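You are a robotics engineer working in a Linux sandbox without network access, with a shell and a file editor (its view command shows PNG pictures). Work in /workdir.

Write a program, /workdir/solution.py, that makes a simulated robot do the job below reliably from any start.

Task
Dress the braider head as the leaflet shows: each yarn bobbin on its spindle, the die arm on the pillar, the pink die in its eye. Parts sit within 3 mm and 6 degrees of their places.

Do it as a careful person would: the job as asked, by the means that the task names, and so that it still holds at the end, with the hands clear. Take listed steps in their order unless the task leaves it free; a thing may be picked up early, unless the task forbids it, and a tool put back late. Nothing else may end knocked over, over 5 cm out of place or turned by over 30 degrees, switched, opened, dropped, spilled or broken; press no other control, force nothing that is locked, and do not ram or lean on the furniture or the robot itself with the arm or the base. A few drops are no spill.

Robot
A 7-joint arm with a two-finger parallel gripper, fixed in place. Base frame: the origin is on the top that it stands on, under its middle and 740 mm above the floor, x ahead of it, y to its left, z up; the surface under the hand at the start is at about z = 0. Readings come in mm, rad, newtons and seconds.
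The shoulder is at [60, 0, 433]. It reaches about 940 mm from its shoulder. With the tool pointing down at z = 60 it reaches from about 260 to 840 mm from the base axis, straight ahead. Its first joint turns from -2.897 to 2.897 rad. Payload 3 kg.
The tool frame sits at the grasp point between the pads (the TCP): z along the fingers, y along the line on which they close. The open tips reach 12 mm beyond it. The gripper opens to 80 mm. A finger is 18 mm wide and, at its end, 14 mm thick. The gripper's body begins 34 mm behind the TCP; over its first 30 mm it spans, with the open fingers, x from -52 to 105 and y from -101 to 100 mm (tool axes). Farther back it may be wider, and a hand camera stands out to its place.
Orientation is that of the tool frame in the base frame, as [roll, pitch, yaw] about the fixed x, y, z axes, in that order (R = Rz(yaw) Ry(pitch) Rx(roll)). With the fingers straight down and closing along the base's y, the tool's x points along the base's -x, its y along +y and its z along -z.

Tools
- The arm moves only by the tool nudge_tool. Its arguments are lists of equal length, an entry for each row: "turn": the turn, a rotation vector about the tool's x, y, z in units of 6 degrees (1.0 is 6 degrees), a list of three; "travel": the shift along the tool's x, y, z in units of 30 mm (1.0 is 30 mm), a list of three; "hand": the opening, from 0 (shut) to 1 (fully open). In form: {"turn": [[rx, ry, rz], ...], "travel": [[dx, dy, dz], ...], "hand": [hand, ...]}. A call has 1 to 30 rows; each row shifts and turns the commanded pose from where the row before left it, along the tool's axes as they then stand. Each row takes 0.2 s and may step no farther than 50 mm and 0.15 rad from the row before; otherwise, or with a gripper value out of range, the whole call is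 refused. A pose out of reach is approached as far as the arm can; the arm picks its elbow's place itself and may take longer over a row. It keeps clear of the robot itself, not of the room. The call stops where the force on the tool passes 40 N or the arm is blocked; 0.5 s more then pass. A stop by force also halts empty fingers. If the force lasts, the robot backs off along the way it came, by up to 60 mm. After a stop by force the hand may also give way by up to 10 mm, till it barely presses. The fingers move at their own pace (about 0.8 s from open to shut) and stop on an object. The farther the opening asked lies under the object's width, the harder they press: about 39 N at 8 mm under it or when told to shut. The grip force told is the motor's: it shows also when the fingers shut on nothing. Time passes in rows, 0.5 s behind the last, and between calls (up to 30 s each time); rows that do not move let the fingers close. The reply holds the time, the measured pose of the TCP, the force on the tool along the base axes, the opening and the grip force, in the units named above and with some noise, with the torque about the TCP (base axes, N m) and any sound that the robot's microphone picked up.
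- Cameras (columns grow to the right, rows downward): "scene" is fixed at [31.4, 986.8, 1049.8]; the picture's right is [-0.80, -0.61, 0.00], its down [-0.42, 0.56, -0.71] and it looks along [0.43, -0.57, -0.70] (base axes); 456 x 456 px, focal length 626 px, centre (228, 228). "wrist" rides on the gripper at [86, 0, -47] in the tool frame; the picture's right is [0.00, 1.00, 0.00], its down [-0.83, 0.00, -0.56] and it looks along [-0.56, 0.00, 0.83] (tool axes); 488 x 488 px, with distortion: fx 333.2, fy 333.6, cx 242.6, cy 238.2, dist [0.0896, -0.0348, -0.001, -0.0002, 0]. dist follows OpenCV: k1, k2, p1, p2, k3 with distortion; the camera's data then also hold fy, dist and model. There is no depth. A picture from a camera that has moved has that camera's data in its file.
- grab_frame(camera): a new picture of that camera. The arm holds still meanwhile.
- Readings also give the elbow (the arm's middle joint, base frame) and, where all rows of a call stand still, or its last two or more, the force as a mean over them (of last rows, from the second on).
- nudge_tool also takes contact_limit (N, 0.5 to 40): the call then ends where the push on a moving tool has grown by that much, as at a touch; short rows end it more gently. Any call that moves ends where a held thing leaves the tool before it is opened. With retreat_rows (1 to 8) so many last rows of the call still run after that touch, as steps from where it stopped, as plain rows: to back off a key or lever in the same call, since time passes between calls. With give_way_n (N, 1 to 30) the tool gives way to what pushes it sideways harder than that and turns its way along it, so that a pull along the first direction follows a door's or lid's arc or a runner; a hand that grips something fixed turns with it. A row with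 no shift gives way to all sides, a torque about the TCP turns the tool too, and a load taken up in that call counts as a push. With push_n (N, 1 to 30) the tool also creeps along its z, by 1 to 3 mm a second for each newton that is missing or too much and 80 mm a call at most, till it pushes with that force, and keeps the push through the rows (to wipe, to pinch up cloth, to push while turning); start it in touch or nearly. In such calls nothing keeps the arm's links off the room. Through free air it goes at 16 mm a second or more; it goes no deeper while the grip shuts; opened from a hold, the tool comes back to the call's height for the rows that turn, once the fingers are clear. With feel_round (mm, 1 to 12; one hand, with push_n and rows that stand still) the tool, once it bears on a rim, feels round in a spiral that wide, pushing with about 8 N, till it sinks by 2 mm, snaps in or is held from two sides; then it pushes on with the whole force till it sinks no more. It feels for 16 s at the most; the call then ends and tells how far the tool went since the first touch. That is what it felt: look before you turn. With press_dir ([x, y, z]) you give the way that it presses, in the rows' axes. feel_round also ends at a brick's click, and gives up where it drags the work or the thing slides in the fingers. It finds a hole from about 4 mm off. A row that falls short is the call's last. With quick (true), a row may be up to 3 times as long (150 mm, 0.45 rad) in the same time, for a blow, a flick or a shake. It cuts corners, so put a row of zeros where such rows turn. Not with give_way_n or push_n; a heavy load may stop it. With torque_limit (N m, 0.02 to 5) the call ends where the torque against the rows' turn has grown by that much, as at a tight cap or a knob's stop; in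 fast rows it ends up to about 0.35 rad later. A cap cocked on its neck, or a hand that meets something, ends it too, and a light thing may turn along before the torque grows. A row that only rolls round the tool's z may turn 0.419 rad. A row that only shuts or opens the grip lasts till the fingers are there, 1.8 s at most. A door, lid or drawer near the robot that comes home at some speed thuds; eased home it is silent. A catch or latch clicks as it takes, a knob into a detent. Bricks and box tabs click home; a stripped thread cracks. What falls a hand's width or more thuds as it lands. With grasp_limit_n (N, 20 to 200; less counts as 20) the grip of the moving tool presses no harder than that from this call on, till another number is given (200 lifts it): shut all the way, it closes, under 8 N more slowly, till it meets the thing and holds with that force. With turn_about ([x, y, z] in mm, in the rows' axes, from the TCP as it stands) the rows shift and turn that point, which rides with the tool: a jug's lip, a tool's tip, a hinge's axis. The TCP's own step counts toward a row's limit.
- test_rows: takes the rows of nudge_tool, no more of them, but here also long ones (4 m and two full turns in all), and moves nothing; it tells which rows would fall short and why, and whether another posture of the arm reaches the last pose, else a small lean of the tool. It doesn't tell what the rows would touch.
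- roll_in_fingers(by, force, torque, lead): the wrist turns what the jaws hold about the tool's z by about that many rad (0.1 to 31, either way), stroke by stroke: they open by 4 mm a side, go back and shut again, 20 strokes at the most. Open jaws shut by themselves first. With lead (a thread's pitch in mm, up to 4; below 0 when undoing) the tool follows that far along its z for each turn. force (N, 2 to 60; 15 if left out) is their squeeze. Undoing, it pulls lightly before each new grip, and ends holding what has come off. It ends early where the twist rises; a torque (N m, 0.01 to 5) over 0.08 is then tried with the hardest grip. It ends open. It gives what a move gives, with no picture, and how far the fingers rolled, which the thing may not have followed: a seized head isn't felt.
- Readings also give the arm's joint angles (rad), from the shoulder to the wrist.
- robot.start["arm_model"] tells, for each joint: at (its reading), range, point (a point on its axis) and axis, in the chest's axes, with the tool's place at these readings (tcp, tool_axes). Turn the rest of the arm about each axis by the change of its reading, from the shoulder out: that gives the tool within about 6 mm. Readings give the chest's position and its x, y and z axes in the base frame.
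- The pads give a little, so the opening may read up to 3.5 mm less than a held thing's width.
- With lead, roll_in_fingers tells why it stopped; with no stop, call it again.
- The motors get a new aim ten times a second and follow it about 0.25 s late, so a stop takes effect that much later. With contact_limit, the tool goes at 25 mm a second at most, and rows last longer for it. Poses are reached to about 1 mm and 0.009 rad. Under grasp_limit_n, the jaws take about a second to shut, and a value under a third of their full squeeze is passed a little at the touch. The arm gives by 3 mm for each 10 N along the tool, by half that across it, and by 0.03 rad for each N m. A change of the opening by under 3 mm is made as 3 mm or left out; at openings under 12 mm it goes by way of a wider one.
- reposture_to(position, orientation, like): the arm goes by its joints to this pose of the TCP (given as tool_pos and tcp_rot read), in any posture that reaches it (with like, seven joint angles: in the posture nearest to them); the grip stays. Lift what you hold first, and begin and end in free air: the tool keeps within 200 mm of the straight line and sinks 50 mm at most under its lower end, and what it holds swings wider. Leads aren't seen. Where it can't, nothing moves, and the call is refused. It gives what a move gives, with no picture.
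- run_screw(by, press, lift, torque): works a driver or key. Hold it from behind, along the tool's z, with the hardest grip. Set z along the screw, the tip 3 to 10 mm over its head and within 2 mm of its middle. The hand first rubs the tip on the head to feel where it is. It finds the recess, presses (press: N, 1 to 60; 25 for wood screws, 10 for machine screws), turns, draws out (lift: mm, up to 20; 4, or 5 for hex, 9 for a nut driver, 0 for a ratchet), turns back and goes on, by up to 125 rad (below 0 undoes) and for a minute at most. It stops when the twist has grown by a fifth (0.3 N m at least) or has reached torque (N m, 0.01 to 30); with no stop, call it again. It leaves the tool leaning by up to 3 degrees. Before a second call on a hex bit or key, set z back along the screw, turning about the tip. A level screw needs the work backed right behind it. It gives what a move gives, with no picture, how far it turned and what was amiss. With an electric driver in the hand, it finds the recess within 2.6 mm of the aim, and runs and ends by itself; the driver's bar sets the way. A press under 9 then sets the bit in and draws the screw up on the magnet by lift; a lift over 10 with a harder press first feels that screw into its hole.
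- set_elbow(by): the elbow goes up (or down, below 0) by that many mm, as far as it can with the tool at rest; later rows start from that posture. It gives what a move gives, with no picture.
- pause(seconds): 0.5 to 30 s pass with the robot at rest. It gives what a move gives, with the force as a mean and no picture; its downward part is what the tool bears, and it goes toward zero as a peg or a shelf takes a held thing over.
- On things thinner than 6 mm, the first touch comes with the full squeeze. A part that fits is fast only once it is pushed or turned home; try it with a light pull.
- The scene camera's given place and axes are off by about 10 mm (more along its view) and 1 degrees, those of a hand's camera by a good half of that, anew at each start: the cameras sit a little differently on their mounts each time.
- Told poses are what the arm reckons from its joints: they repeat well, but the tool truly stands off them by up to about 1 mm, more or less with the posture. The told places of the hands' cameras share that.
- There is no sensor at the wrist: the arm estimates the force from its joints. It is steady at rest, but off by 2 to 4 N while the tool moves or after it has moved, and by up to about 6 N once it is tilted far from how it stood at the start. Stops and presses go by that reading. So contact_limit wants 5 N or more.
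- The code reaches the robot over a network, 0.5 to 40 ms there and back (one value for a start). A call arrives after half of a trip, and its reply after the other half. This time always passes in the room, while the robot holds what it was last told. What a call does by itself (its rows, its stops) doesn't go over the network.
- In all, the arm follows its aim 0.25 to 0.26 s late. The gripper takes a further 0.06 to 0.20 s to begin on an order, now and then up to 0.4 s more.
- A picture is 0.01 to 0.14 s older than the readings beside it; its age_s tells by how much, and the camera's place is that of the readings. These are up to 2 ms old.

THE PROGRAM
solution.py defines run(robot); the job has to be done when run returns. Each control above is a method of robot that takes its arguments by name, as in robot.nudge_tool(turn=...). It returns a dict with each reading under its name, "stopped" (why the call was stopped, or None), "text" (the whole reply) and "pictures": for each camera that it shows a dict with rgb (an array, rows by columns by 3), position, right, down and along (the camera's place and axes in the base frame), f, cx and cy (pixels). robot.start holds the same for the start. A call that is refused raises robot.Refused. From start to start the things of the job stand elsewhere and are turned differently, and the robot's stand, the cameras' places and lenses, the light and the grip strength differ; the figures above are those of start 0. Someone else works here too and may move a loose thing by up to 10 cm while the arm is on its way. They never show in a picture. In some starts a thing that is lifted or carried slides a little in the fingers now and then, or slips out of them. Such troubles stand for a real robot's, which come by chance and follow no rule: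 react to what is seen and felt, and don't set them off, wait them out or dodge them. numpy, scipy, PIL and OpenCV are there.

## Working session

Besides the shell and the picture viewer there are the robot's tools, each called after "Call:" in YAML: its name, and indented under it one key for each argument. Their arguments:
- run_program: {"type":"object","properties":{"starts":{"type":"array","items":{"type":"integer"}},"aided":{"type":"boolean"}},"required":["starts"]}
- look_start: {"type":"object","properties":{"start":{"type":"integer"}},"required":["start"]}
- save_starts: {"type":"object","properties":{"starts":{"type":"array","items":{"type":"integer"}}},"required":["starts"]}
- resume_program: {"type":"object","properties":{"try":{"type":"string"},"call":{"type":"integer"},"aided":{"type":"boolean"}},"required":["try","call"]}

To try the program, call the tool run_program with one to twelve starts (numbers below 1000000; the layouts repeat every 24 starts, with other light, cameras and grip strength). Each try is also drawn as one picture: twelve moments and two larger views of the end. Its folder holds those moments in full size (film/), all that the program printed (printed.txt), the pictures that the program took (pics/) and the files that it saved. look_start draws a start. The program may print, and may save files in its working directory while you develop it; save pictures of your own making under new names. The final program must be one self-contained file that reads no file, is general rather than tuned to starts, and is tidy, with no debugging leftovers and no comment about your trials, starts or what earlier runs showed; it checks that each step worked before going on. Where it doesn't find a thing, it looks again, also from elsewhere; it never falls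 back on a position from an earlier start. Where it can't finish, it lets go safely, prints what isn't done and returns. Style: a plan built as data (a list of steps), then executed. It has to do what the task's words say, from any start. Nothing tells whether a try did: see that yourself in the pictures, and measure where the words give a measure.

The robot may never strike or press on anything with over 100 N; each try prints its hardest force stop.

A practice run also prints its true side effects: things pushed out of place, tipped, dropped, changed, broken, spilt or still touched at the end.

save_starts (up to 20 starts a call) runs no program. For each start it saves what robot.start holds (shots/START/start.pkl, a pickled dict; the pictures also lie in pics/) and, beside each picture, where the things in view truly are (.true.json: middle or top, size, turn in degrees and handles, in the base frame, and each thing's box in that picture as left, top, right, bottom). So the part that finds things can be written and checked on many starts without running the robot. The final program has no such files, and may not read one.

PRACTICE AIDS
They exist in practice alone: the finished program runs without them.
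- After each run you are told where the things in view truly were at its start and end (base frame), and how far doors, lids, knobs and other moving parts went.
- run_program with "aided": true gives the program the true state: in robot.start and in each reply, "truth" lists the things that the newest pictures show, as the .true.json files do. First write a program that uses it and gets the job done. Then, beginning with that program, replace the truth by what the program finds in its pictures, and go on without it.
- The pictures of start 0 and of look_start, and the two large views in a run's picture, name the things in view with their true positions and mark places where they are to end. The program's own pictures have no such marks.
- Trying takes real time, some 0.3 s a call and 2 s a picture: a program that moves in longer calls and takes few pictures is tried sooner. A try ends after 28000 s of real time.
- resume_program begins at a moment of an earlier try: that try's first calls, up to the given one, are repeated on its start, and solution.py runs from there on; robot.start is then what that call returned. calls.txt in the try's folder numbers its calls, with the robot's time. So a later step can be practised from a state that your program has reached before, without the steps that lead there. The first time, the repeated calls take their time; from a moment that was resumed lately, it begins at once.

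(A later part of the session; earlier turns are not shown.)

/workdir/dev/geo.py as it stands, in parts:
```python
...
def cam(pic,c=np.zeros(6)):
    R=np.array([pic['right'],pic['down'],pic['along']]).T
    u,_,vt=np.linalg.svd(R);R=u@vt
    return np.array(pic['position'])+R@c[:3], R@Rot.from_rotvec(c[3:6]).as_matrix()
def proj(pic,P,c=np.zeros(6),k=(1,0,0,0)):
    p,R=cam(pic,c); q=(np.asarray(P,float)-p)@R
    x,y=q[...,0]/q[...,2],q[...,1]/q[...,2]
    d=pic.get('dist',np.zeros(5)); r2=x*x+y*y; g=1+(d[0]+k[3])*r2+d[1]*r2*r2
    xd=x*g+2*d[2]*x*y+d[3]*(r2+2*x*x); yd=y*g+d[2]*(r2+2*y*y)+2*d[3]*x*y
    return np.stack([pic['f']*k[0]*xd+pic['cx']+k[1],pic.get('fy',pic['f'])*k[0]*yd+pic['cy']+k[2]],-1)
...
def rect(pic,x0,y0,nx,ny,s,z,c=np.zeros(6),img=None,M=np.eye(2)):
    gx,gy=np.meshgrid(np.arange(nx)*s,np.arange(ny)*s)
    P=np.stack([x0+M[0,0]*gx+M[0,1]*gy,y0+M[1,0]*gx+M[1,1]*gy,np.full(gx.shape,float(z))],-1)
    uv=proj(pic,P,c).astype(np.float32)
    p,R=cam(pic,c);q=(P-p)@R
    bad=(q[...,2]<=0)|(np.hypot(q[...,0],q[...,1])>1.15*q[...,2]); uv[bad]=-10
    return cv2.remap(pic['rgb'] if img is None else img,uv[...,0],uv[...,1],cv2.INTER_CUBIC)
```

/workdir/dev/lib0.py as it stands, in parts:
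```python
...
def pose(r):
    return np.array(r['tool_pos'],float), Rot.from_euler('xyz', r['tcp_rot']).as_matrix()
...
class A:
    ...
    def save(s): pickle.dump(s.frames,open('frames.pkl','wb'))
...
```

Call:
resume_program:
  try: "006_start1"
  call: 75
  aided: true

```text
start 1: the program ran to its end; ended at 109 s after 12 calls; force stops 1, the hardest at 40 N; side effects: none; picture: runs/008_start1/film.png
truly, at the start (base frame, mm): yarn bobbin middle [285.0, -726.0, 35.0], turned -52.0 degrees; yarn bobbin middle [293.0, -632.0, 35.0], turned 44.0 degrees; yarn bobbin middle [378.0, -311.0, 35.0], turned 82.0 degrees; yarn bobbin middle [403.0, -580.0, 35.0], turned -47.0 degrees; yarn bobbin middle [380.0, -210.0, 35.0], turned 53.0 degrees; yarn bobbin middle [377.0, -784.0, 35.0], turned 140.0 degrees; yarn bobbin middle [201.0, -770.0, 35.0], turned -129.0 degrees; yarn bobbin middle [376.0, -437.0, 35.0], turned -26.0 degrees; die arm middle [240.0, -168.0, 12.0], turned -114.0 degrees; braiding die middle [89.0, -272.0, 14.0], turned 143.0 degrees; braider leaflet middle [-25.0, -664.0, 133.0], turned 101.0 degrees
truly, at the end (base frame, mm): yarn bobbin middle [285.0, -726.0, 35.0], turned -52.0 degrees; yarn bobbin middle [293.0, -632.0, 35.0], turned 44.0 degrees; yarn bobbin middle [294.0, -426.0, 81.0], turned 73.0 degrees; yarn bobbin middle [403.0, -580.0, 35.0], turned -47.0 degrees; yarn bobbin middle [337.0, -343.0, 18.0], turned 155.0 degrees; yarn bobbin middle [377.0, -784.0, 35.0], turned 140.0 degrees; yarn bobbin middle [201.0, -770.0, 35.0], turned -129.0 degrees; yarn bobbin middle [373.0, -440.0, 35.0], turned -27.0 degrees; die arm middle [240.0, -168.0, 12.0], turned -114.0 degrees; braiding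 die middle [89.0, -272.0, 14.0], turned 143.0 degrees
pening', 'grip_force', 'joint angles', 'elbow', "joints allow a turn about the tool's z of", 'chest position', 'chest axes', 'stops so far', 'stopped in row 6', 'truth', 'pictures', 'arm_model'] ['tool_pos: [291.0, -437.8, 199.9]', 'joint angles: [-2.815, -1.337, 1.705, 2.29, 1.475, 1.321, -0.771]', "joints allow a turn about the tool's z of: [2.793, -2.793]", 'stops so far: 1, the hardest at 40 N', 'stopped in row 6: the held thing left the tool; the commanded pose is now the measured one']
['tool_pos: [283.2, -458.0, 195.8]', 'joint angles: [-2.857, -1.623, 1.623, 2.241, 1.641, 1.564, -0.796]', 'out of reach, approached as far as the arm can: row 1 (row 1: joint 1 at its end (1 is at the shoulder); short by 16.0 mm and 0.0 rad)', "joints allow a turn about the tool's z of: [2.793, -2.793]", 'stops so far: 1, the hardest at 40 N']
['tool_pos: [282.8, -459.1, 195.9]', 'joint angles: [-2.857, -1.709, 1.595, 2.241, 1.691, 1.641, -0.791]', 'out of reach, approached as far as the arm can: row 1 (row 1: joint 1, 2 at its end (1 is at the shoulder); short by 29.0 mm and 0.0 rad)', "joints allow a turn about the tool's z of: [2.793, -2.793]", 'stops so far: 1, the hardest at 40 N']
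['tool_pos: [89.0, -271.8, 260.2]', 'joint angles: [-2.482, -1.428, 1.384, 2.988, 1.365, 1.456, -0.403]', "joints allow a turn about the tool's z of: [2.443, -3.316]", 'stops so far: 1, the hardest at 40 N']
['tool_pos: [89.2, -271.6, 69.6]', 'joint angles: [-2.754, -1.379, 2.149, 2.815, 2.068, 1.213, -0.539]', "joints allow a turn about the tool's z of: [2.618, -3.142]", 'stops so far: 1, the hardest at 40 N']
['tool_pos: [300.4, -348.8, 300.7]', 'joint angles: [-2.457, -1.321, 1.403, 2.506, 1.281, 1.464, -0.782]', "joints allow a turn about the tool's z of: [2.793, -3.491]", 'stops so far: 1, the hardest at 40 N']
['tool_pos: [299.6, -349.2, 300.5]', 'joint angles: [-2.33, -0.735, 1.391, 2.557, 0.906, 0.986, -0.576]', 'stops so far: 1, the hardest at 40 N']
would fall short: row 1 (row 1: the arm is stretched; short by 50.0 mm and 0.0 rad; no clear posture reaches the last pose from here)
would fall short: row 1 (row 1: the arm would meet the robot's body; short by 49.0 mm and 0.087 rad; no clear posture reaches the last pose from here; it does with the tool turned by [0.087, 0.244, 0.0] rad about the base axes)
every row is in reach
would fall short: row 1 (row 1: the arm would meet the robot's body; short by 143.0 mm and 0.332 rad; no clear posture reaches the last pose from here)
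```

```bash
cd /workdir; cat > /tmp/t.py <<'EOF'
import sys; sys.path.insert(0,'dev')
from geo import *
from lib0 import pose
from PIL import Image,ImageDraw
F=pickle.load(open('runs/007_start6/frames.pkl','rb'))
W=Image.new('RGB',(1920,1280));d=ImageDraw.Draw(W)
for n,i in enumerate((0,1,3,4)):
    p,R=pose(F[i]['r']);pic=F[i]['pic'];l=R.T@pic['along'];ax=0 if abs(l[0])<.5 else 1
    g=np.meshgrid(np.linspace(-200,200,640,endpoint=False),np.linspace(-360,40,640,endpoint=False))
    P=p+g[0][...,None]*R[:,ax]+g[1][...,None]*R[:,2];uv=proj(pic,P).astype(np.float32)
    x0,y0=640*(n%3),640*(n//3)
    W.paste(Image.fromarray(cv2.remap(pic['rgb'],uv[...,0],uv[...,1],cv2.INTER_CUBIC)),(x0,y0))
    for t in range(-200,200,50):
        d.line([(x0+320+t*1.6,y0),(x0+320+t*1.6,y0+640)],fill='cyan');d.text((x0+322+t*1.6,y0+625),str(t),fill='yellow')
    for t in range(-350,40,50):
        d.line([(x0,y0+576+t*1.6),(x0+640,y0+576+t*1.6)],fill='cyan');d.text((x0+2,y0+576+t*1.6),str(t),fill='yellow')
    d.text((x0+30,y0+3),'xy'[ax]+str(l.round(2)),fill='red')
d=pickle.load(open('shots/6/start.pkl','rb'));
I=rect(d['pictures']['scene'],-320,320,640,640,1,100,M=np.diag([1,-1]));W.paste(Image.fromarray(I),(640,640))
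d2=pickle.load(open('shots/3/start.pkl','rb'));
I=rect(d2['pictures']['scene'],-320,320,640,640,1,100,M=np.diag([1,-1]));W.paste(Image.fromarray(I),(1280,640))
W.save('/tmp/a.png')
EOF
python /tmp/t.py
```

```text
(no output)
```

View /tmp/a.png

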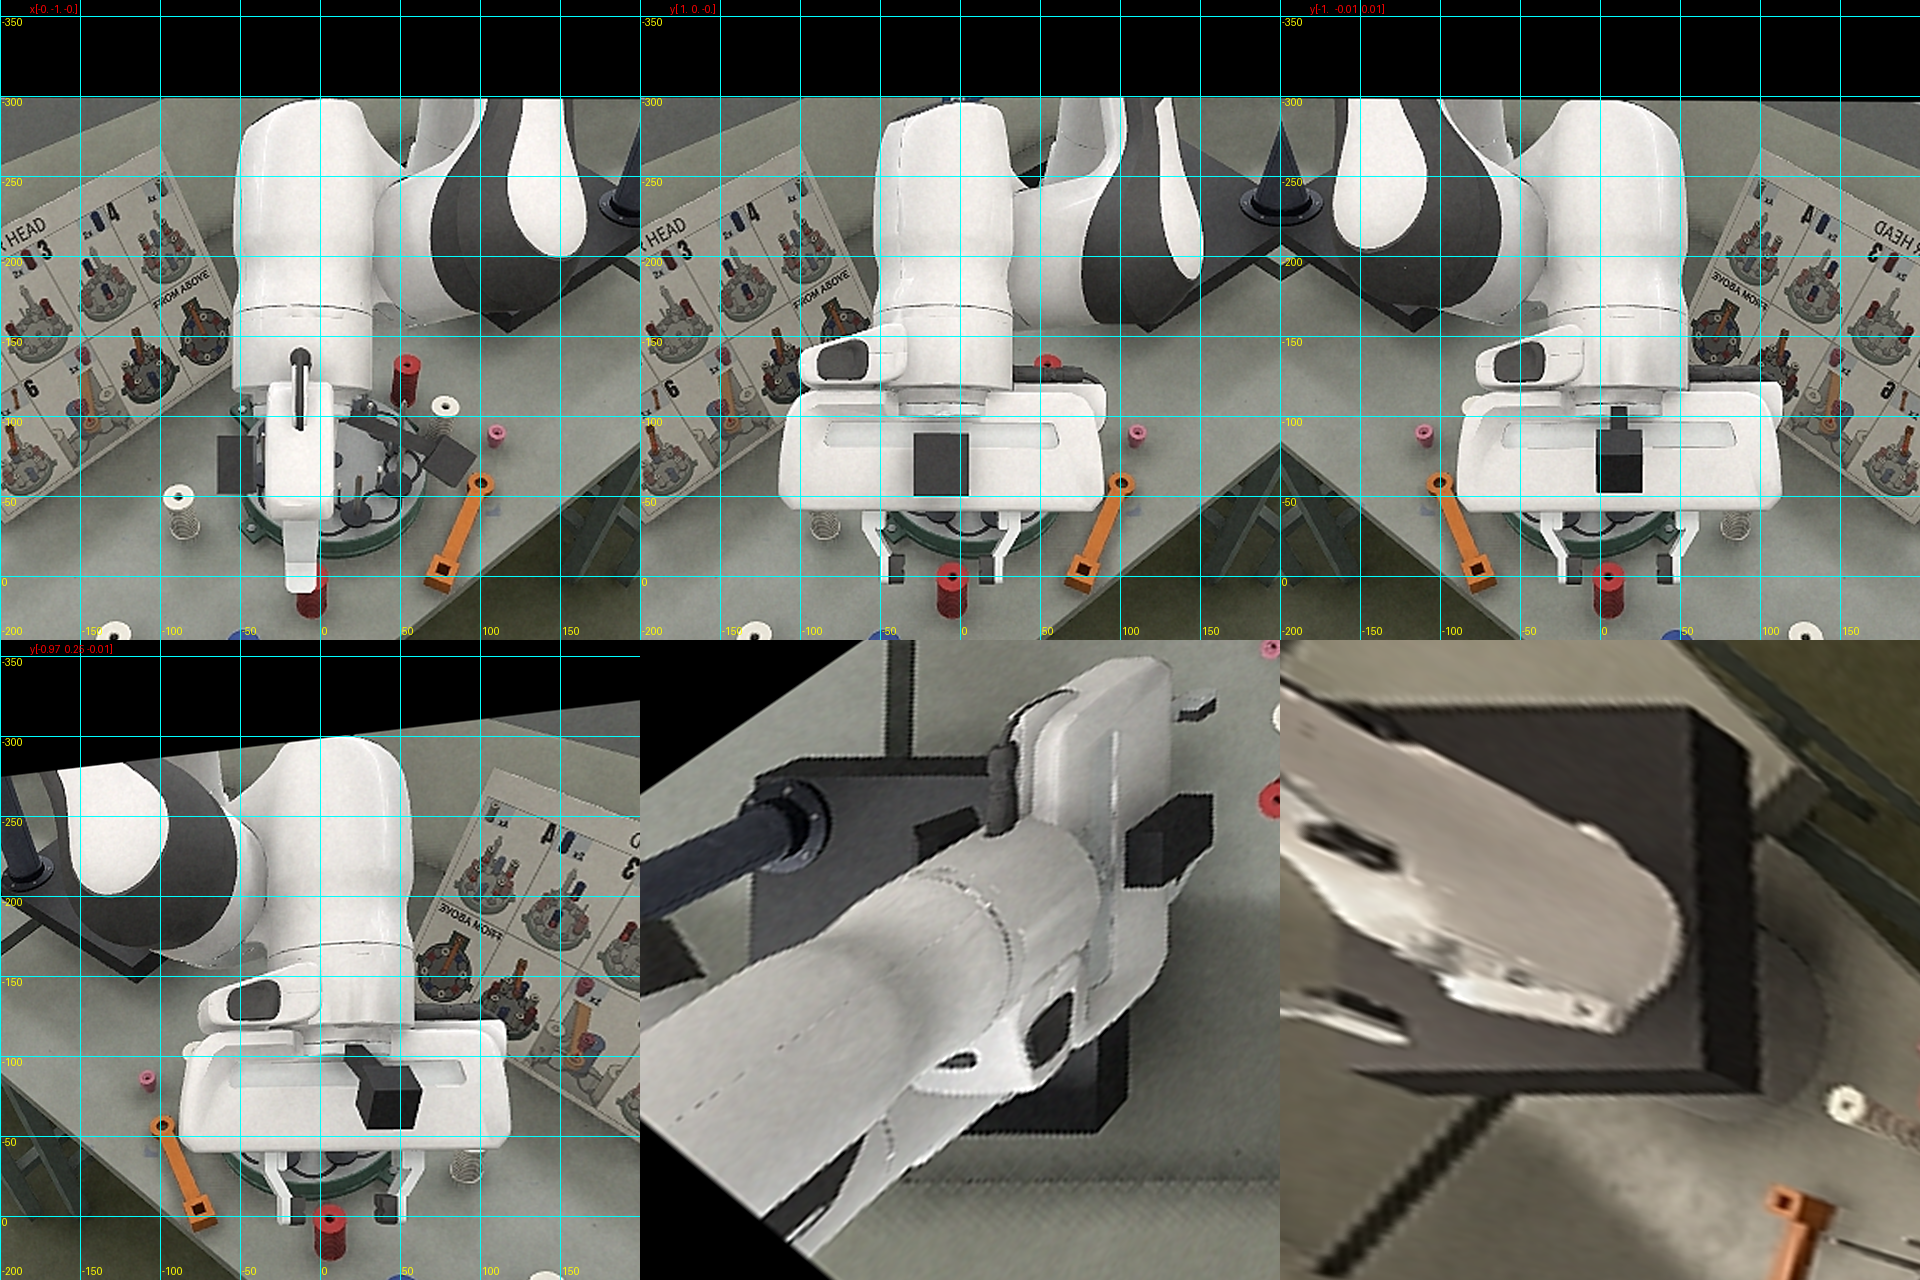

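```bash
cd /workdir; cat > /tmp/t.py <<'EOF'
import sys,json; sys.path.insert(0,'dev')
from geo import *
from lib0 import pose
from PIL import Image,ImageDraw
CAL=pickle.load(open('dev/calib.pkl','rb'))
F=pickle.load(open('runs/005_start4/frames.pkl','rb'))
print(np.array([pose(f['r'])[1].T@(f['pic']['position']-pose(f['r'])[0]) for f in F]).T)
W=Image.new('RGB',(1900,1000));d=ImageDraw.Draw(W)
def sheet(pic,c,C,yaw,pos,lean=62,s=1.):
    a=np.radians(yaw);ex=np.array([np.cos(a),np.sin(a),0]);ey=np.array([-ex[1],ex[0],0])
    o=np.array([*C,0])-ey*96.5;up=ey*np.cos(np.radians(lean))+[0,0,np.sin(np.radians(lean))]
    g=np.meshgrid(np.arange(-235,235,s),np.arange(320,-20,-s));P=o+g[0][...,None]*ex+g[1][...,None]*up
    uv=proj(pic,P,c).astype(np.float32);W.paste(Image.fromarray(cv2.remap(pic['rgb'],uv[...,0],uv[...,1],cv2.INTER_CUBIC)),pos)
    d.rectangle([pos[0]+25/s,pos[1]+23/s,pos[0]+445/s,pos[1]+320/s],outline='cyan')
pic=json.load(open('runs/003_start1/pics/007_wrist.json'));pic['rgb']=np.array(Image.open('runs/003_start1/pics/007_wrist.png'))[...,:3]
sheet(pic,CAL[1][:6],(-25,-664),101,(0,0))
sheet(F[9]['pic'],CAL[4][:6],(709,-111),-164,(475,0))
sheet(F[2]['pic'],CAL[4][:6],(709,-111),-164,(950,0))
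F8=pickle.load(open('runs/005_start8/frames.pkl','rb'))
sheet(F8[2]['pic'],CAL[8][:6],(300,-601),132,(1425,0))
for n,(i,k) in enumerate([(0,7),(8,7),(7,7)]):
    f=pickle.load(open(f'runs/005_start{i}/frames.pkl','rb'))[k]
    W.paste(Image.fromarray(rect(f['pic'],-200,320,600,640,1,100,CAL[i][:6],M=np.diag([1,-1]))),(630*n,350))
    d.rectangle([630*n+0,350+140,630*n+350,350+500],outline='cyan')
W.save('/tmp/a.png')
EOF
python /tmp/t.py
```

```text
[[ 86.44   86.969  86.737  86.396  84.874  85.189  85.682  85.239  85.035  86.534]
 [  0.944  -0.287  -0.497   0.859   0.52    0.782  -0.829  -0.982   0.616   1.139]
 [-47.76  -47.829 -48.063 -48.256 -48.001 -48.432 -48.429 -47.924 -48.285 -48.237]]
```

View /tmp/a.png

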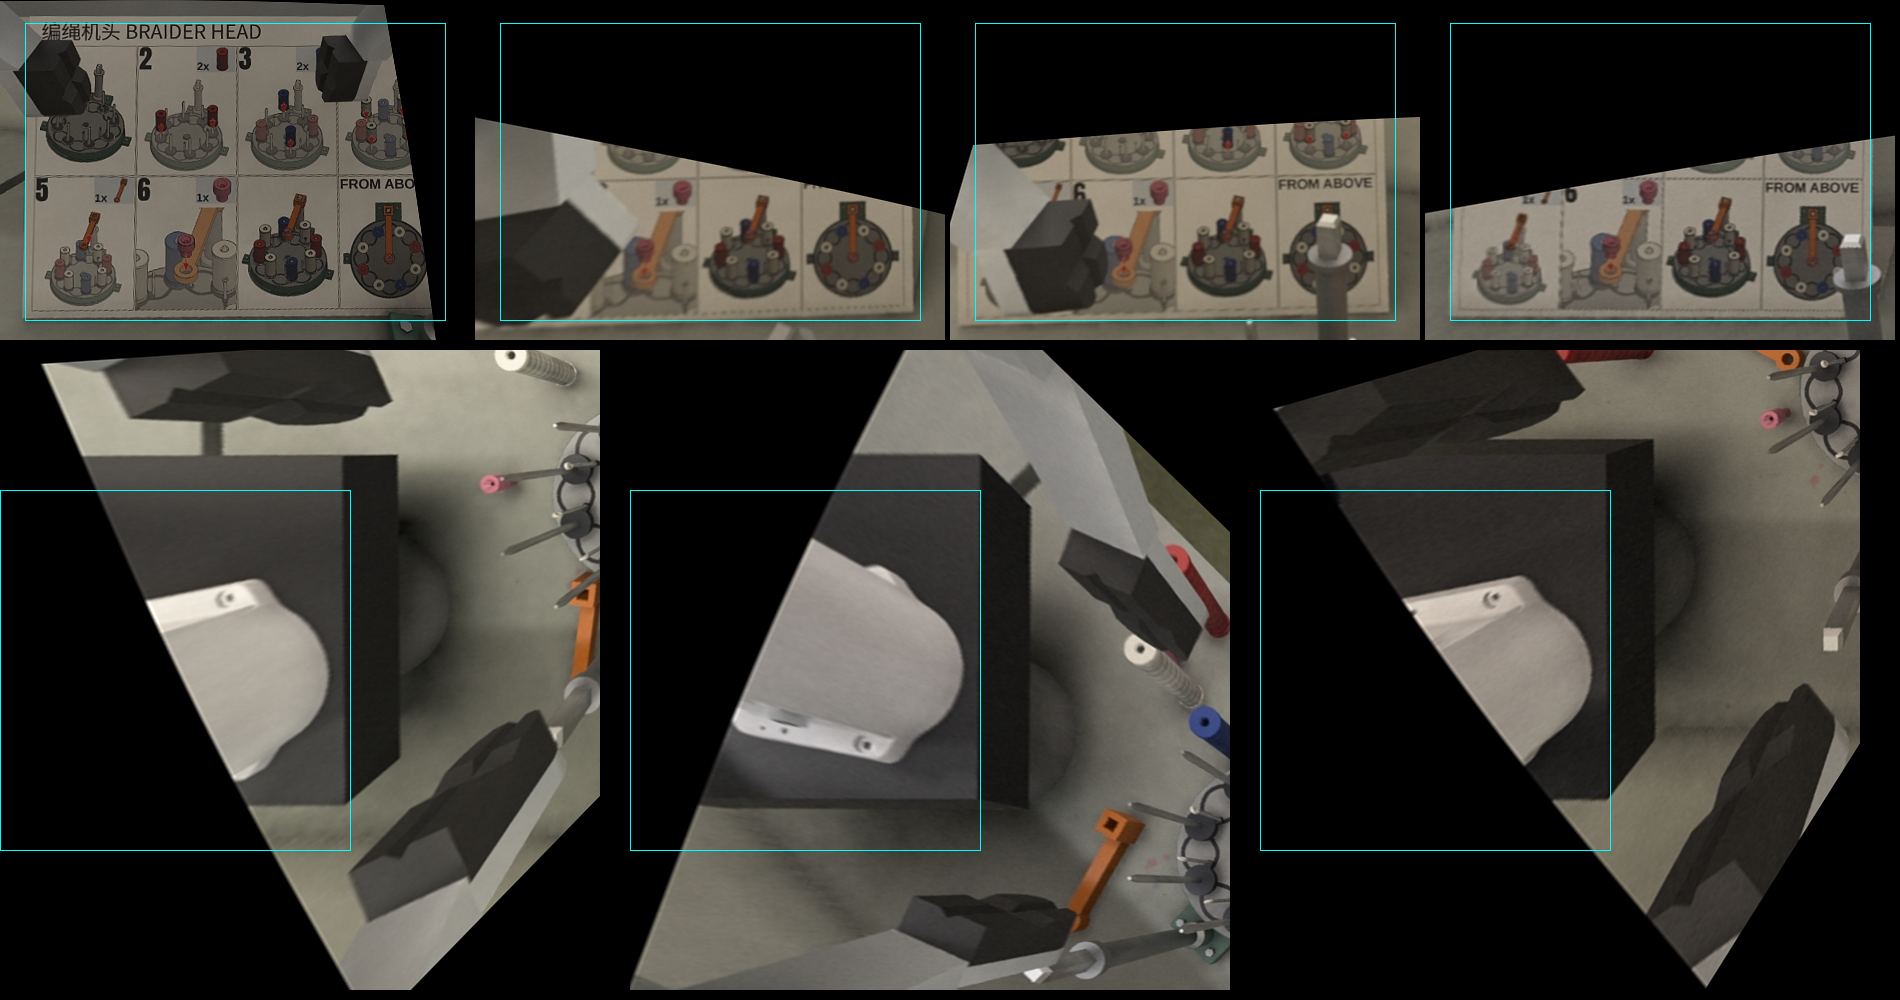

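```bash
cd /workdir; cat > /tmp/t.py <<'EOF'
import sys,json; sys.path.insert(0,'dev')
from geo import *
from lib0 import pose
CAL=pickle.load(open('dev/calib.pkl','rb'))
for nm in ['005_start0','005_start3','005_start4','005_start8','006_start1']:
    F=[f for f in pickle.load(open(f'runs/{nm}/frames.pkl','rb')) if f['cam']=='wrist']
    A=np.vstack([np.c_[pose(f['r'])[1],np.eye(3)] for f in F]);b=np.concatenate([f['pic']['position']-pose(f['r'])[0] for f in F])
    x=np.linalg.lstsq(A,b,rcond=None)[0];r=(b-A@x).reshape(-1,3)
    ro=np.array([Rot.from_matrix(pose(f['r'])[1].T@cam(f['pic'])[1]).as_rotvec() for f in F])
    print(nm,x,r.std(0),ro.mean(0),ro.std(0)*1000)
print((b.reshape(-1,3)-np.array([pose(f['r'])[1]@[86,0,-48] for f in F]))[[0,3,8,14,17,22,24,28,31]].round(1).tolist())
for i in (0,3,4,7,8,10):
    F=pickle.load(open(f'runs/005_start{i}/frames.pkl','rb'));c=CAL[i][:6];H=CAL[i][6:8]
    def col(f,P):
        uv=proj(f['pic'],P,c)
        if uv.min()<3 or uv.max()>484 or uv[:,1].max()>320: return None
        return np.median(f['pic']['rgb'][uv[:,1].round().astype(int),uv[:,0].round().astype(int)],0)
    e=np.c_[np.cos(np.arange(12)*.52),np.sin(np.arange(12)*.52),np.zeros(12)]
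    pl=np.array([col(f,[*H,36]+e*35) for f in F]);w=np.median(pl,0)
    out={}
    for f in F:
        for t in f['truth']:
            if 'leaf' in t['name']: continue
            P=np.array([*t['centre'][:2],{'y':70,'d':12,'b':28}[t['name'][0]]])+e*{'y':12,'d':4,'b':9.5}[t['name'][0]]
            v=col(f,P)
            if v is None: continue
            q=v/w;k=t['name'][0]
            if k=='y': k='red' if q[0]>1.5*q[1] else 'blue' if q[2]>1.4*q[0] else 'white'
            out.setdefault(k,[]).append(q)
    print(i,w,pl[:,1].min(),pl[:,1].max(),'table',col(F[0],[*H,0]+e*150)/w if col(F[0],[*H,0]+e*150) is not None else np.median(F[0]['pic']['rgb'][:300].reshape(-1,3),0)/w,{k:np.median(v,0).round(2).tolist() for k,v in out.items()})
EOF
python /tmp/t.py
```

```text
005_start0 [ 85.686  -0.033 -47.049   0.698   0.411   0.913] [0.189 0.127 0.257] [-0.468 -0.467  1.519] [1.221 1.267 0.646]
005_start3 [ 85.837   0.343 -48.01   -1.302   0.213   0.062] [0.645 0.43  0.207] [-0.468 -0.468  1.52 ] [0.879 0.488 2.205]
005_start4 [ 85.816   0.063 -47.568  -0.812   0.7     0.577] [0.09  0.074 0.144] [-0.468 -0.468  1.519] [1.133 1.226 0.713]
005_start8 [ 85.914  -0.1   -47.557   0.636   0.021   0.347] [0.161 0.169 0.157] [-0.468 -0.468  1.52 ] [0.657 1.321 0.752]
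006_start1 [ 85.789  -0.008 -44.187  -0.75    0.31    3.822] [0.157 0.149 0.142] [-0.468 -0.468  1.52 ] [0.542 0.84  0.751]
[[-0.7, 0.2, 0.0], [-0.9, 0.1, -0.2], [-0.5, 0.0, -0.0], [-0.9, 0.0, 0.1], [-0.6, 0.2, -0.3], [-0.7, 0.2, -0.2], [-1.2, 0.2, -0.1], [-0.7, 0.3, 0.2], [-0.5, 0.1, 0.0]]
0 [168.25 165.25 155.  ] 147.5 181.0 table [0.88  0.88  0.832] {'white': [1.49, 1.48, 1.47], 'd': [1.11, 0.64, 0.28], 'blue': [0.56, 0.66, 1.06], 'red': [1.25, 0.54, 0.55], 'b': [1.28, 0.88, 0.97]}
3 [155.   143.25 129.5 ] 136.5 157.0 table [0.794 0.775 0.734] {'red': [1.26, 0.49, 0.48], 'blue': [0.45, 0.59, 1.08], 'white': [1.54, 1.55, 1.49], 'd': [1.42, 0.84, 0.39], 'b': [1.55, 1.11, 1.24]}
4 [153.5 147.5 135. ] 135.0 164.5 table [0.769 0.746 0.711] {'white': [1.49, 1.47, 1.42], 'd': [1.22, 0.71, 0.37], 'b': [1.21, 0.83, 0.93], 'red': [1.09, 0.46, 0.46], 'blue': [0.5, 0.58, 0.93]}
7 [149.5 142.  132. ] 125.0 158.0 table [0.796 0.789 0.742] {'blue': [0.53, 0.64, 1.06], 'd': [1.32, 0.83, 0.49], 'b': [1.33, 0.92, 1.03], 'red': [1.19, 0.51, 0.52], 'white': [1.44, 1.43, 1.4]}
8 [154.   150.25 147.  ] 131.5 179.0 table [0.88  0.882 0.823] {'blue': [0.49, 0.59, 1.01], 'white': [1.54, 1.52, 1.44], 'd': [1.15, 0.7, 0.42], 'b': [1.5, 1.35, 1.34]}
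10 [175.25 176.   179.5 ] 156.0 205.5 table [0.839 0.849 0.822] {'red': [1.23, 0.57, 0.57], 'white': [1.37, 1.38, 1.37], 'd': [1.43, 0.95, 0.61]}
```

```bash
cd /workdir; ls; ls dev runs shots; cat dev/lib0.py; cat dev/geo.py; cat dev/fitgeo.py
```

```text
dev
pics
runs
shots
solution.py
start0
dev:
calib.pkl
fitgeo.py
geo.py
heads.pkl
lib0.py

runs:
002_start1
003_start1
004_start1
005_start0
005_start10
005_start3
005_start4
005_start7
005_start8
006_start1
007_start6
008_start1

shots:
0
1
10
11
2
3
4
5
6
7
8
9
import numpy as np, pickle, time
from scipy.spatial.transform import Rotation as Rot
np.set_printoptions(precision=3,suppress=True,linewidth=150)
def pose(r):
    return np.array(r['tool_pos'],float), Rot.from_euler('xyz', r['tcp_rot']).as_matrix()
def down(yaw,tilt=0):
    return Rot.from_euler('z',yaw,degrees=True).as_matrix()@Rot.from_euler('y',-tilt,degrees=True).as_matrix()@np.diag([-1.,1,-1])
class A:
    def __init__(s,robot):
        s.robot=robot; s.r=robot.start; s.p,s.R=pose(s.r); s.hand=1.0; s.frames=[]
    def go(s,p1,R1=None,hand=None,step=45,ang=0.14,verbose=True,**kw):
        p1=np.array(p1,float); R1=s.R if R1 is None else R1
        if hand is not None: s.hand=hand
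        rv=Rot.from_matrix(s.R.T@R1).as_rotvec()
        n=int(max(1,np.ceil(np.linalg.norm(p1-s.p)/step),np.ceil(np.linalg.norm(rv)/ang)))
        T=[];V=[];R=s.R
        for i in range(n):
            V.append((R.T@(p1-s.p)/n/30).tolist()); T.append((rv/n/np.radians(6)).tolist())
            R=R@Rot.from_rotvec(rv/n).as_matrix()
        s.r=s.robot.nudge_tool(turn=T,travel=V,hand=[s.hand]*n,**kw)
        s.p,s.R=p1,R1
        p,R=pose(s.r)
        if verbose: log('go',p1,'err',p-p1,Rot.from_matrix(R@R1.T).as_rotvec()*1000,'F',s.r['force'],'o',s.r['opening'],s.r['grip_force'],s.r['stopped'])
        if s.r['stopped']: log(s.r['text']); s.p,s.R=p,R
    def grab(s,cam='wrist'):
        g=s.robot.grab_frame(camera=cam)
        s.frames.append(dict(pic=g['pictures'][cam],r={k:v for k,v in s.r.items() if k!='pictures'},truth=g.get('truth'),cam=cam))
        return g
    def save(s): pickle.dump(s.frames,open('frames.pkl','wb'))
def log(*a): print(*a,file=open('log.txt','a'))
import numpy as np, pickle, cv2
from scipy.spatial.transform import Rotation as Rot
from scipy.optimize import least_squares
from scipy import ndimage as ndi
np.set_printoptions(precision=3,suppress=True,linewidth=170)
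def cam(pic,c=np.zeros(6)):
    R=np.array([pic['right'],pic['down'],pic['along']]).T
    u,_,vt=np.linalg.svd(R);R=u@vt
    return np.array(pic['position'])+R@c[:3], R@Rot.from_rotvec(c[3:6]).as_matrix()
def proj(pic,P,c=np.zeros(6),k=(1,0,0,0)):
    p,R=cam(pic,c); q=(np.asarray(P,float)-p)@R
    x,y=q[...,0]/q[...,2],q[...,1]/q[...,2]
    d=pic.get('dist',np.zeros(5)); r2=x*x+y*y; g=1+(d[0]+k[3])*r2+d[1]*r2*r2
    xd=x*g+2*d[2]*x*y+d[3]*(r2+2*x*x); yd=y*g+d[2]*(r2+2*y*y)+2*d[3]*x*y
    return np.stack([pic['f']*k[0]*xd+pic['cx']+k[1],pic.get('fy',pic['f'])*k[0]*yd+pic['cy']+k[2]],-1)
def ray(pic,uv,c=np.zeros(6)):
    p,R=cam(pic,c)
    K=np.array([[pic['f'],0,pic['cx']],[0,pic.get('fy',pic['f']),pic['cy']],[0,0,1]])
    n=cv2.undistortPoints(np.array(uv,float).reshape(-1,1,2),K,np.array(pic.get('dist',np.zeros(5)))).reshape(-1,2)
    return p,np.c_[n,np.ones(len(n))]@R.T
def onplane(pic,uv,z,c=np.zeros(6)):
    p,d=ray(pic,uv,c); return p+d*((z-p[2])/d[:,2:3])
def tri(obs,c=np.zeros(6)):
    A=np.zeros((3,3));b=np.zeros(3)
    for pic,uv in obs:
        p,d=ray(pic,[uv],c);d=d[0]/np.linalg.norm(d[0]);M=np.eye(3)-np.outer(d,d);A+=M;b+=M@p
    return np.linalg.solve(A,b)
def rect(pic,x0,y0,nx,ny,s,z,c=np.zeros(6),img=None,M=np.eye(2)):
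    gx,gy=np.meshgrid(np.arange(nx)*s,np.arange(ny)*s)
    P=np.stack([x0+M[0,0]*gx+M[0,1]*gy,y0+M[1,0]*gx+M[1,1]*gy,np.full(gx.shape,float(z))],-1)
    uv=proj(pic,P,c).astype(np.float32)
    p,R=cam(pic,c);q=(P-p)@R
    bad=(q[...,2]<=0)|(np.hypot(q[...,0],q[...,1])>1.15*q[...,2]); uv[bad]=-10
    return cv2.remap(pic['rgb'] if img is None else img,uv[...,0],uv[...,1],cv2.INTER_CUBIC)
import sys,json; sys.path.insert(0,'dev')
from geo import *
from PIL import Image,ImageDraw
HE=pickle.load(open('dev/heads.pkl','rb'))
def head(pic,c0,span=90):
    s=2.;m=span+130;x0,y0=c0[0]-m,c0[1]-m;nx=ny=int(2*m/s)
    g=np.log(pic['rgb'].astype(np.float32).mean(2)+8)
    G=rect(pic,x0,y0,nx,ny,s,44,img=g); G[G<1]=np.nan
    B=cv2.GaussianBlur(G,(0,0),3.5)
    def sh(I,r,a): return np.roll(I,(-int(round(r*np.sin(a)/s)),-int(round(r*np.cos(a)/s))),(0,1))
    inner=np.median([sh(B,36,a) for a in np.arange(8)*np.pi/4],0)
    best=[]
    for ph in np.radians(np.arange(0,45,2.5)):
        sc=0
        for a in ph+np.arange(8)*np.pi/4:
            sc=sc+np.nan_to_num(np.clip(np.minimum(inner,sh(B,88,a+np.pi/8)+.2)-sh(B,88,a),-.3,.9))
        best.append(sc+3*np.nan_to_num(np.clip(inner-B,-.3,.9)))
    best=np.array(best);i=np.unravel_index(best.argmax(),best.shape)
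    return x0+i[2]*s,y0+i[1]*s,i[0]*2.5
def probe(pic,img,P,Q,c,k,reach,kind):
    a=proj(pic,P,c,k);T=np.cross(Q-P,[0,0,1.]);t=proj(pic,P+T*.5,c,k)-a;n=np.c_[t[:,1],-t[:,0]];n/=np.linalg.norm(n,axis=1)[:,None]
    sc=((proj(pic,Q,c,k)-a)*n).sum(1);n*=np.sign(sc)[:,None]
    s=np.arange(-reach-8,reach+8.01,.5);uv=(a[:,None]+s[None,:,None]*n[:,None]).astype(np.float32)
    pr=cv2.remap(img,uv[...,0],uv[...,1],cv2.INTER_CUBIC,borderValue=np.nan)
    r=ndi.gaussian_filter1d(pr,4,axis=1,order=2,truncate=3.5)*16 if kind=='r' else ndi.gaussian_filter1d(pr,1.6,axis=1,order=1)*4
    r=np.nan_to_num(r[:,16:-16]);i=r.argmax(1);ok=(i>0)&(i<r.shape[1]-1);i=np.clip(i,1,r.shape[1]-2);j=np.arange(len(i))
    d=r[j,i-1]-2*r[j,i]+r[j,i+1];o=-reach+.5*(i+(r[j,i-1]-r[j,i+1])/(2*np.minimum(d,-1e-9)))
    return a+o[:,None]*n,n,ok&(r[j,i]>(4 if kind=='r' else 10))
def model(h,g):
    R,zp,Rt,A,rd,zd,zt=g[:7]
    th=(np.arange(8)[:,None]*np.pi/4+np.radians(np.linspace(-9,9,7))).ravel();amp=np.tile(np.cos(4*np.radians(np.linspace(-9,9,7))),8)
    P=[];Q=[]
    for sg in (1,-1):
        r=Rt+sg*A*amp;dr=-sg*A*4*np.tile(np.sin(4*np.radians(np.linspace(-9,9,7))),8)
        e=np.c_[np.cos(th+h[2]),np.sin(th+h[2]),0*th];t=np.c_[-e[:,1],e[:,0],0*th];n=e*r[:,None]-t*dr[:,None];n/=np.linalg.norm(n,axis=1)[:,None]
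        P.append([h[0],h[1],zp]+e*r[:,None]);Q.append(P[-1]+n)
    a=h[2]+np.pi/8+np.arange(8)*np.pi/4;S=np.c_[h[0]+R*np.cos(a),h[1]+R*np.sin(a),np.full(8,zd)]
    b=np.arange(24)*np.pi/12;e=np.c_[np.cos(b),np.sin(b),0*b]
    D=(S[:,None]+rd*e).reshape(-1,3)
    return np.vstack(P),np.vstack(Q),D,D+np.tile(e,(8,1)),S+[0,0,zt-zd]
runs={i:[f['pic'] for f in pickle.load(open(f'runs/005_start{i}/frames.pkl','rb'))] for i in (0,3,4,7,8,10)}
runs[1]=[f['pic'] for f in pickle.load(open('runs/004_start1/frames.pkl','rb'))][:11]
g0=np.array([88.7,36,89,22,19,46,124,1,0,0,0])
out={}
for i,F in runs.items():
    hs=np.array([head(F[k],HE[i][:2]) for k in (0,5)])
    h=np.r_[hs[:,:2].mean(0),np.radians(hs[0,2]+22.5+45*np.round((HE[i][2]-hs[0,2]-22.5)/45))]
    G=[f['rgb'].astype(np.float32).mean(2) for f in F];D=[cv2.GaussianBlur(g,(0,0),1.0)-cv2.GaussianBlur(g,(0,0),2.5) for g in G]
    x=np.r_[np.zeros(6),h,g0]
    for it,w in enumerate([14,10,6,4,3,2,2,2]):
        M=model(x[6:9],x[9:]);obs=[]
        for k,f in enumerate(F):
            t=probe(f,G[k],M[0],M[1],x[:6],x[16:],w,'r');d=probe(f,G[k],M[2],M[3],x[:6],x[16:],w,'e')
            v=M[2]-f['position'];d[2][((M[3]-M[2])*v).sum(1)/np.linalg.norm(v,axis=1)<.02]=False
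            tips=[]
            if it>2:
              for j,uv in enumerate(proj(f,M[4],x[:6],x[16:])):
                u,v=np.round(uv).astype(int)
                if not(12<u<476 and 12<v<476):continue
                s=D[k][v-w:v+w+1,u-w:u+w+1];ii=np.unravel_index(s.argmax(),s.shape);vv,uu=v-w+ii[0],u-w+ii[1]
                if s.max()<10: continue
                a,b,c=D[k][vv,uu-1:uu+2];du=(a-c)/(2*(a-2*b+c));a,b,c=D[k][vv-1:vv+2,uu];dv=(a-c)/(2*(a-2*b+c))
                tips.append((j,uu+du,vv+dv))
            obs.append((t,d,np.array(tips).reshape(-1,3)))
        def res(x,parts=False):
            M=model(x[6:9],x[9:]);r=[[],[],[]]
            for f,(t,d,tp) in zip(F,obs):
                r[0].append(((proj(f,M[0],x[:6],x[16:])-t[0])*t[1]).sum(1)[t[2]]);r[1].append(((proj(f,M[2],x[:6],x[16:])-d[0])*d[1]).sum(1)[d[2]])
                r[2].append(2*(proj(f,M[4][tp[:,0].astype(int)],x[:6],x[16:])-tp[:,1:]).ravel())
            r=[np.concatenate(q) for q in r]
            return r if parts else np.concatenate(r)
        free=np.arange(9 if it<5 else (16 if it<7 else 20))
        def fr(y):
            z=x.copy();z[free]=y;return res(z)
        s=least_squares(fr,x[free],loss='cauchy',f_scale=max(.4,w/5),x_scale='jac');x[free]=s.x
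        if it==6: out[i]=x.copy()
        if it>=6: print(i,x[:3].round(1),(x[3:6]*1000).round(1),x[6:8].round(1),np.degrees(x[8]).round(2),x[9:].round(3),[(len(q),float(np.median(abs(q)).round(2))) for q in res(x,True)])
print(np.mean([x[9:] for x in out.values()],0))
pickle.dump(out,open('dev/calib.pkl','wb'))
```

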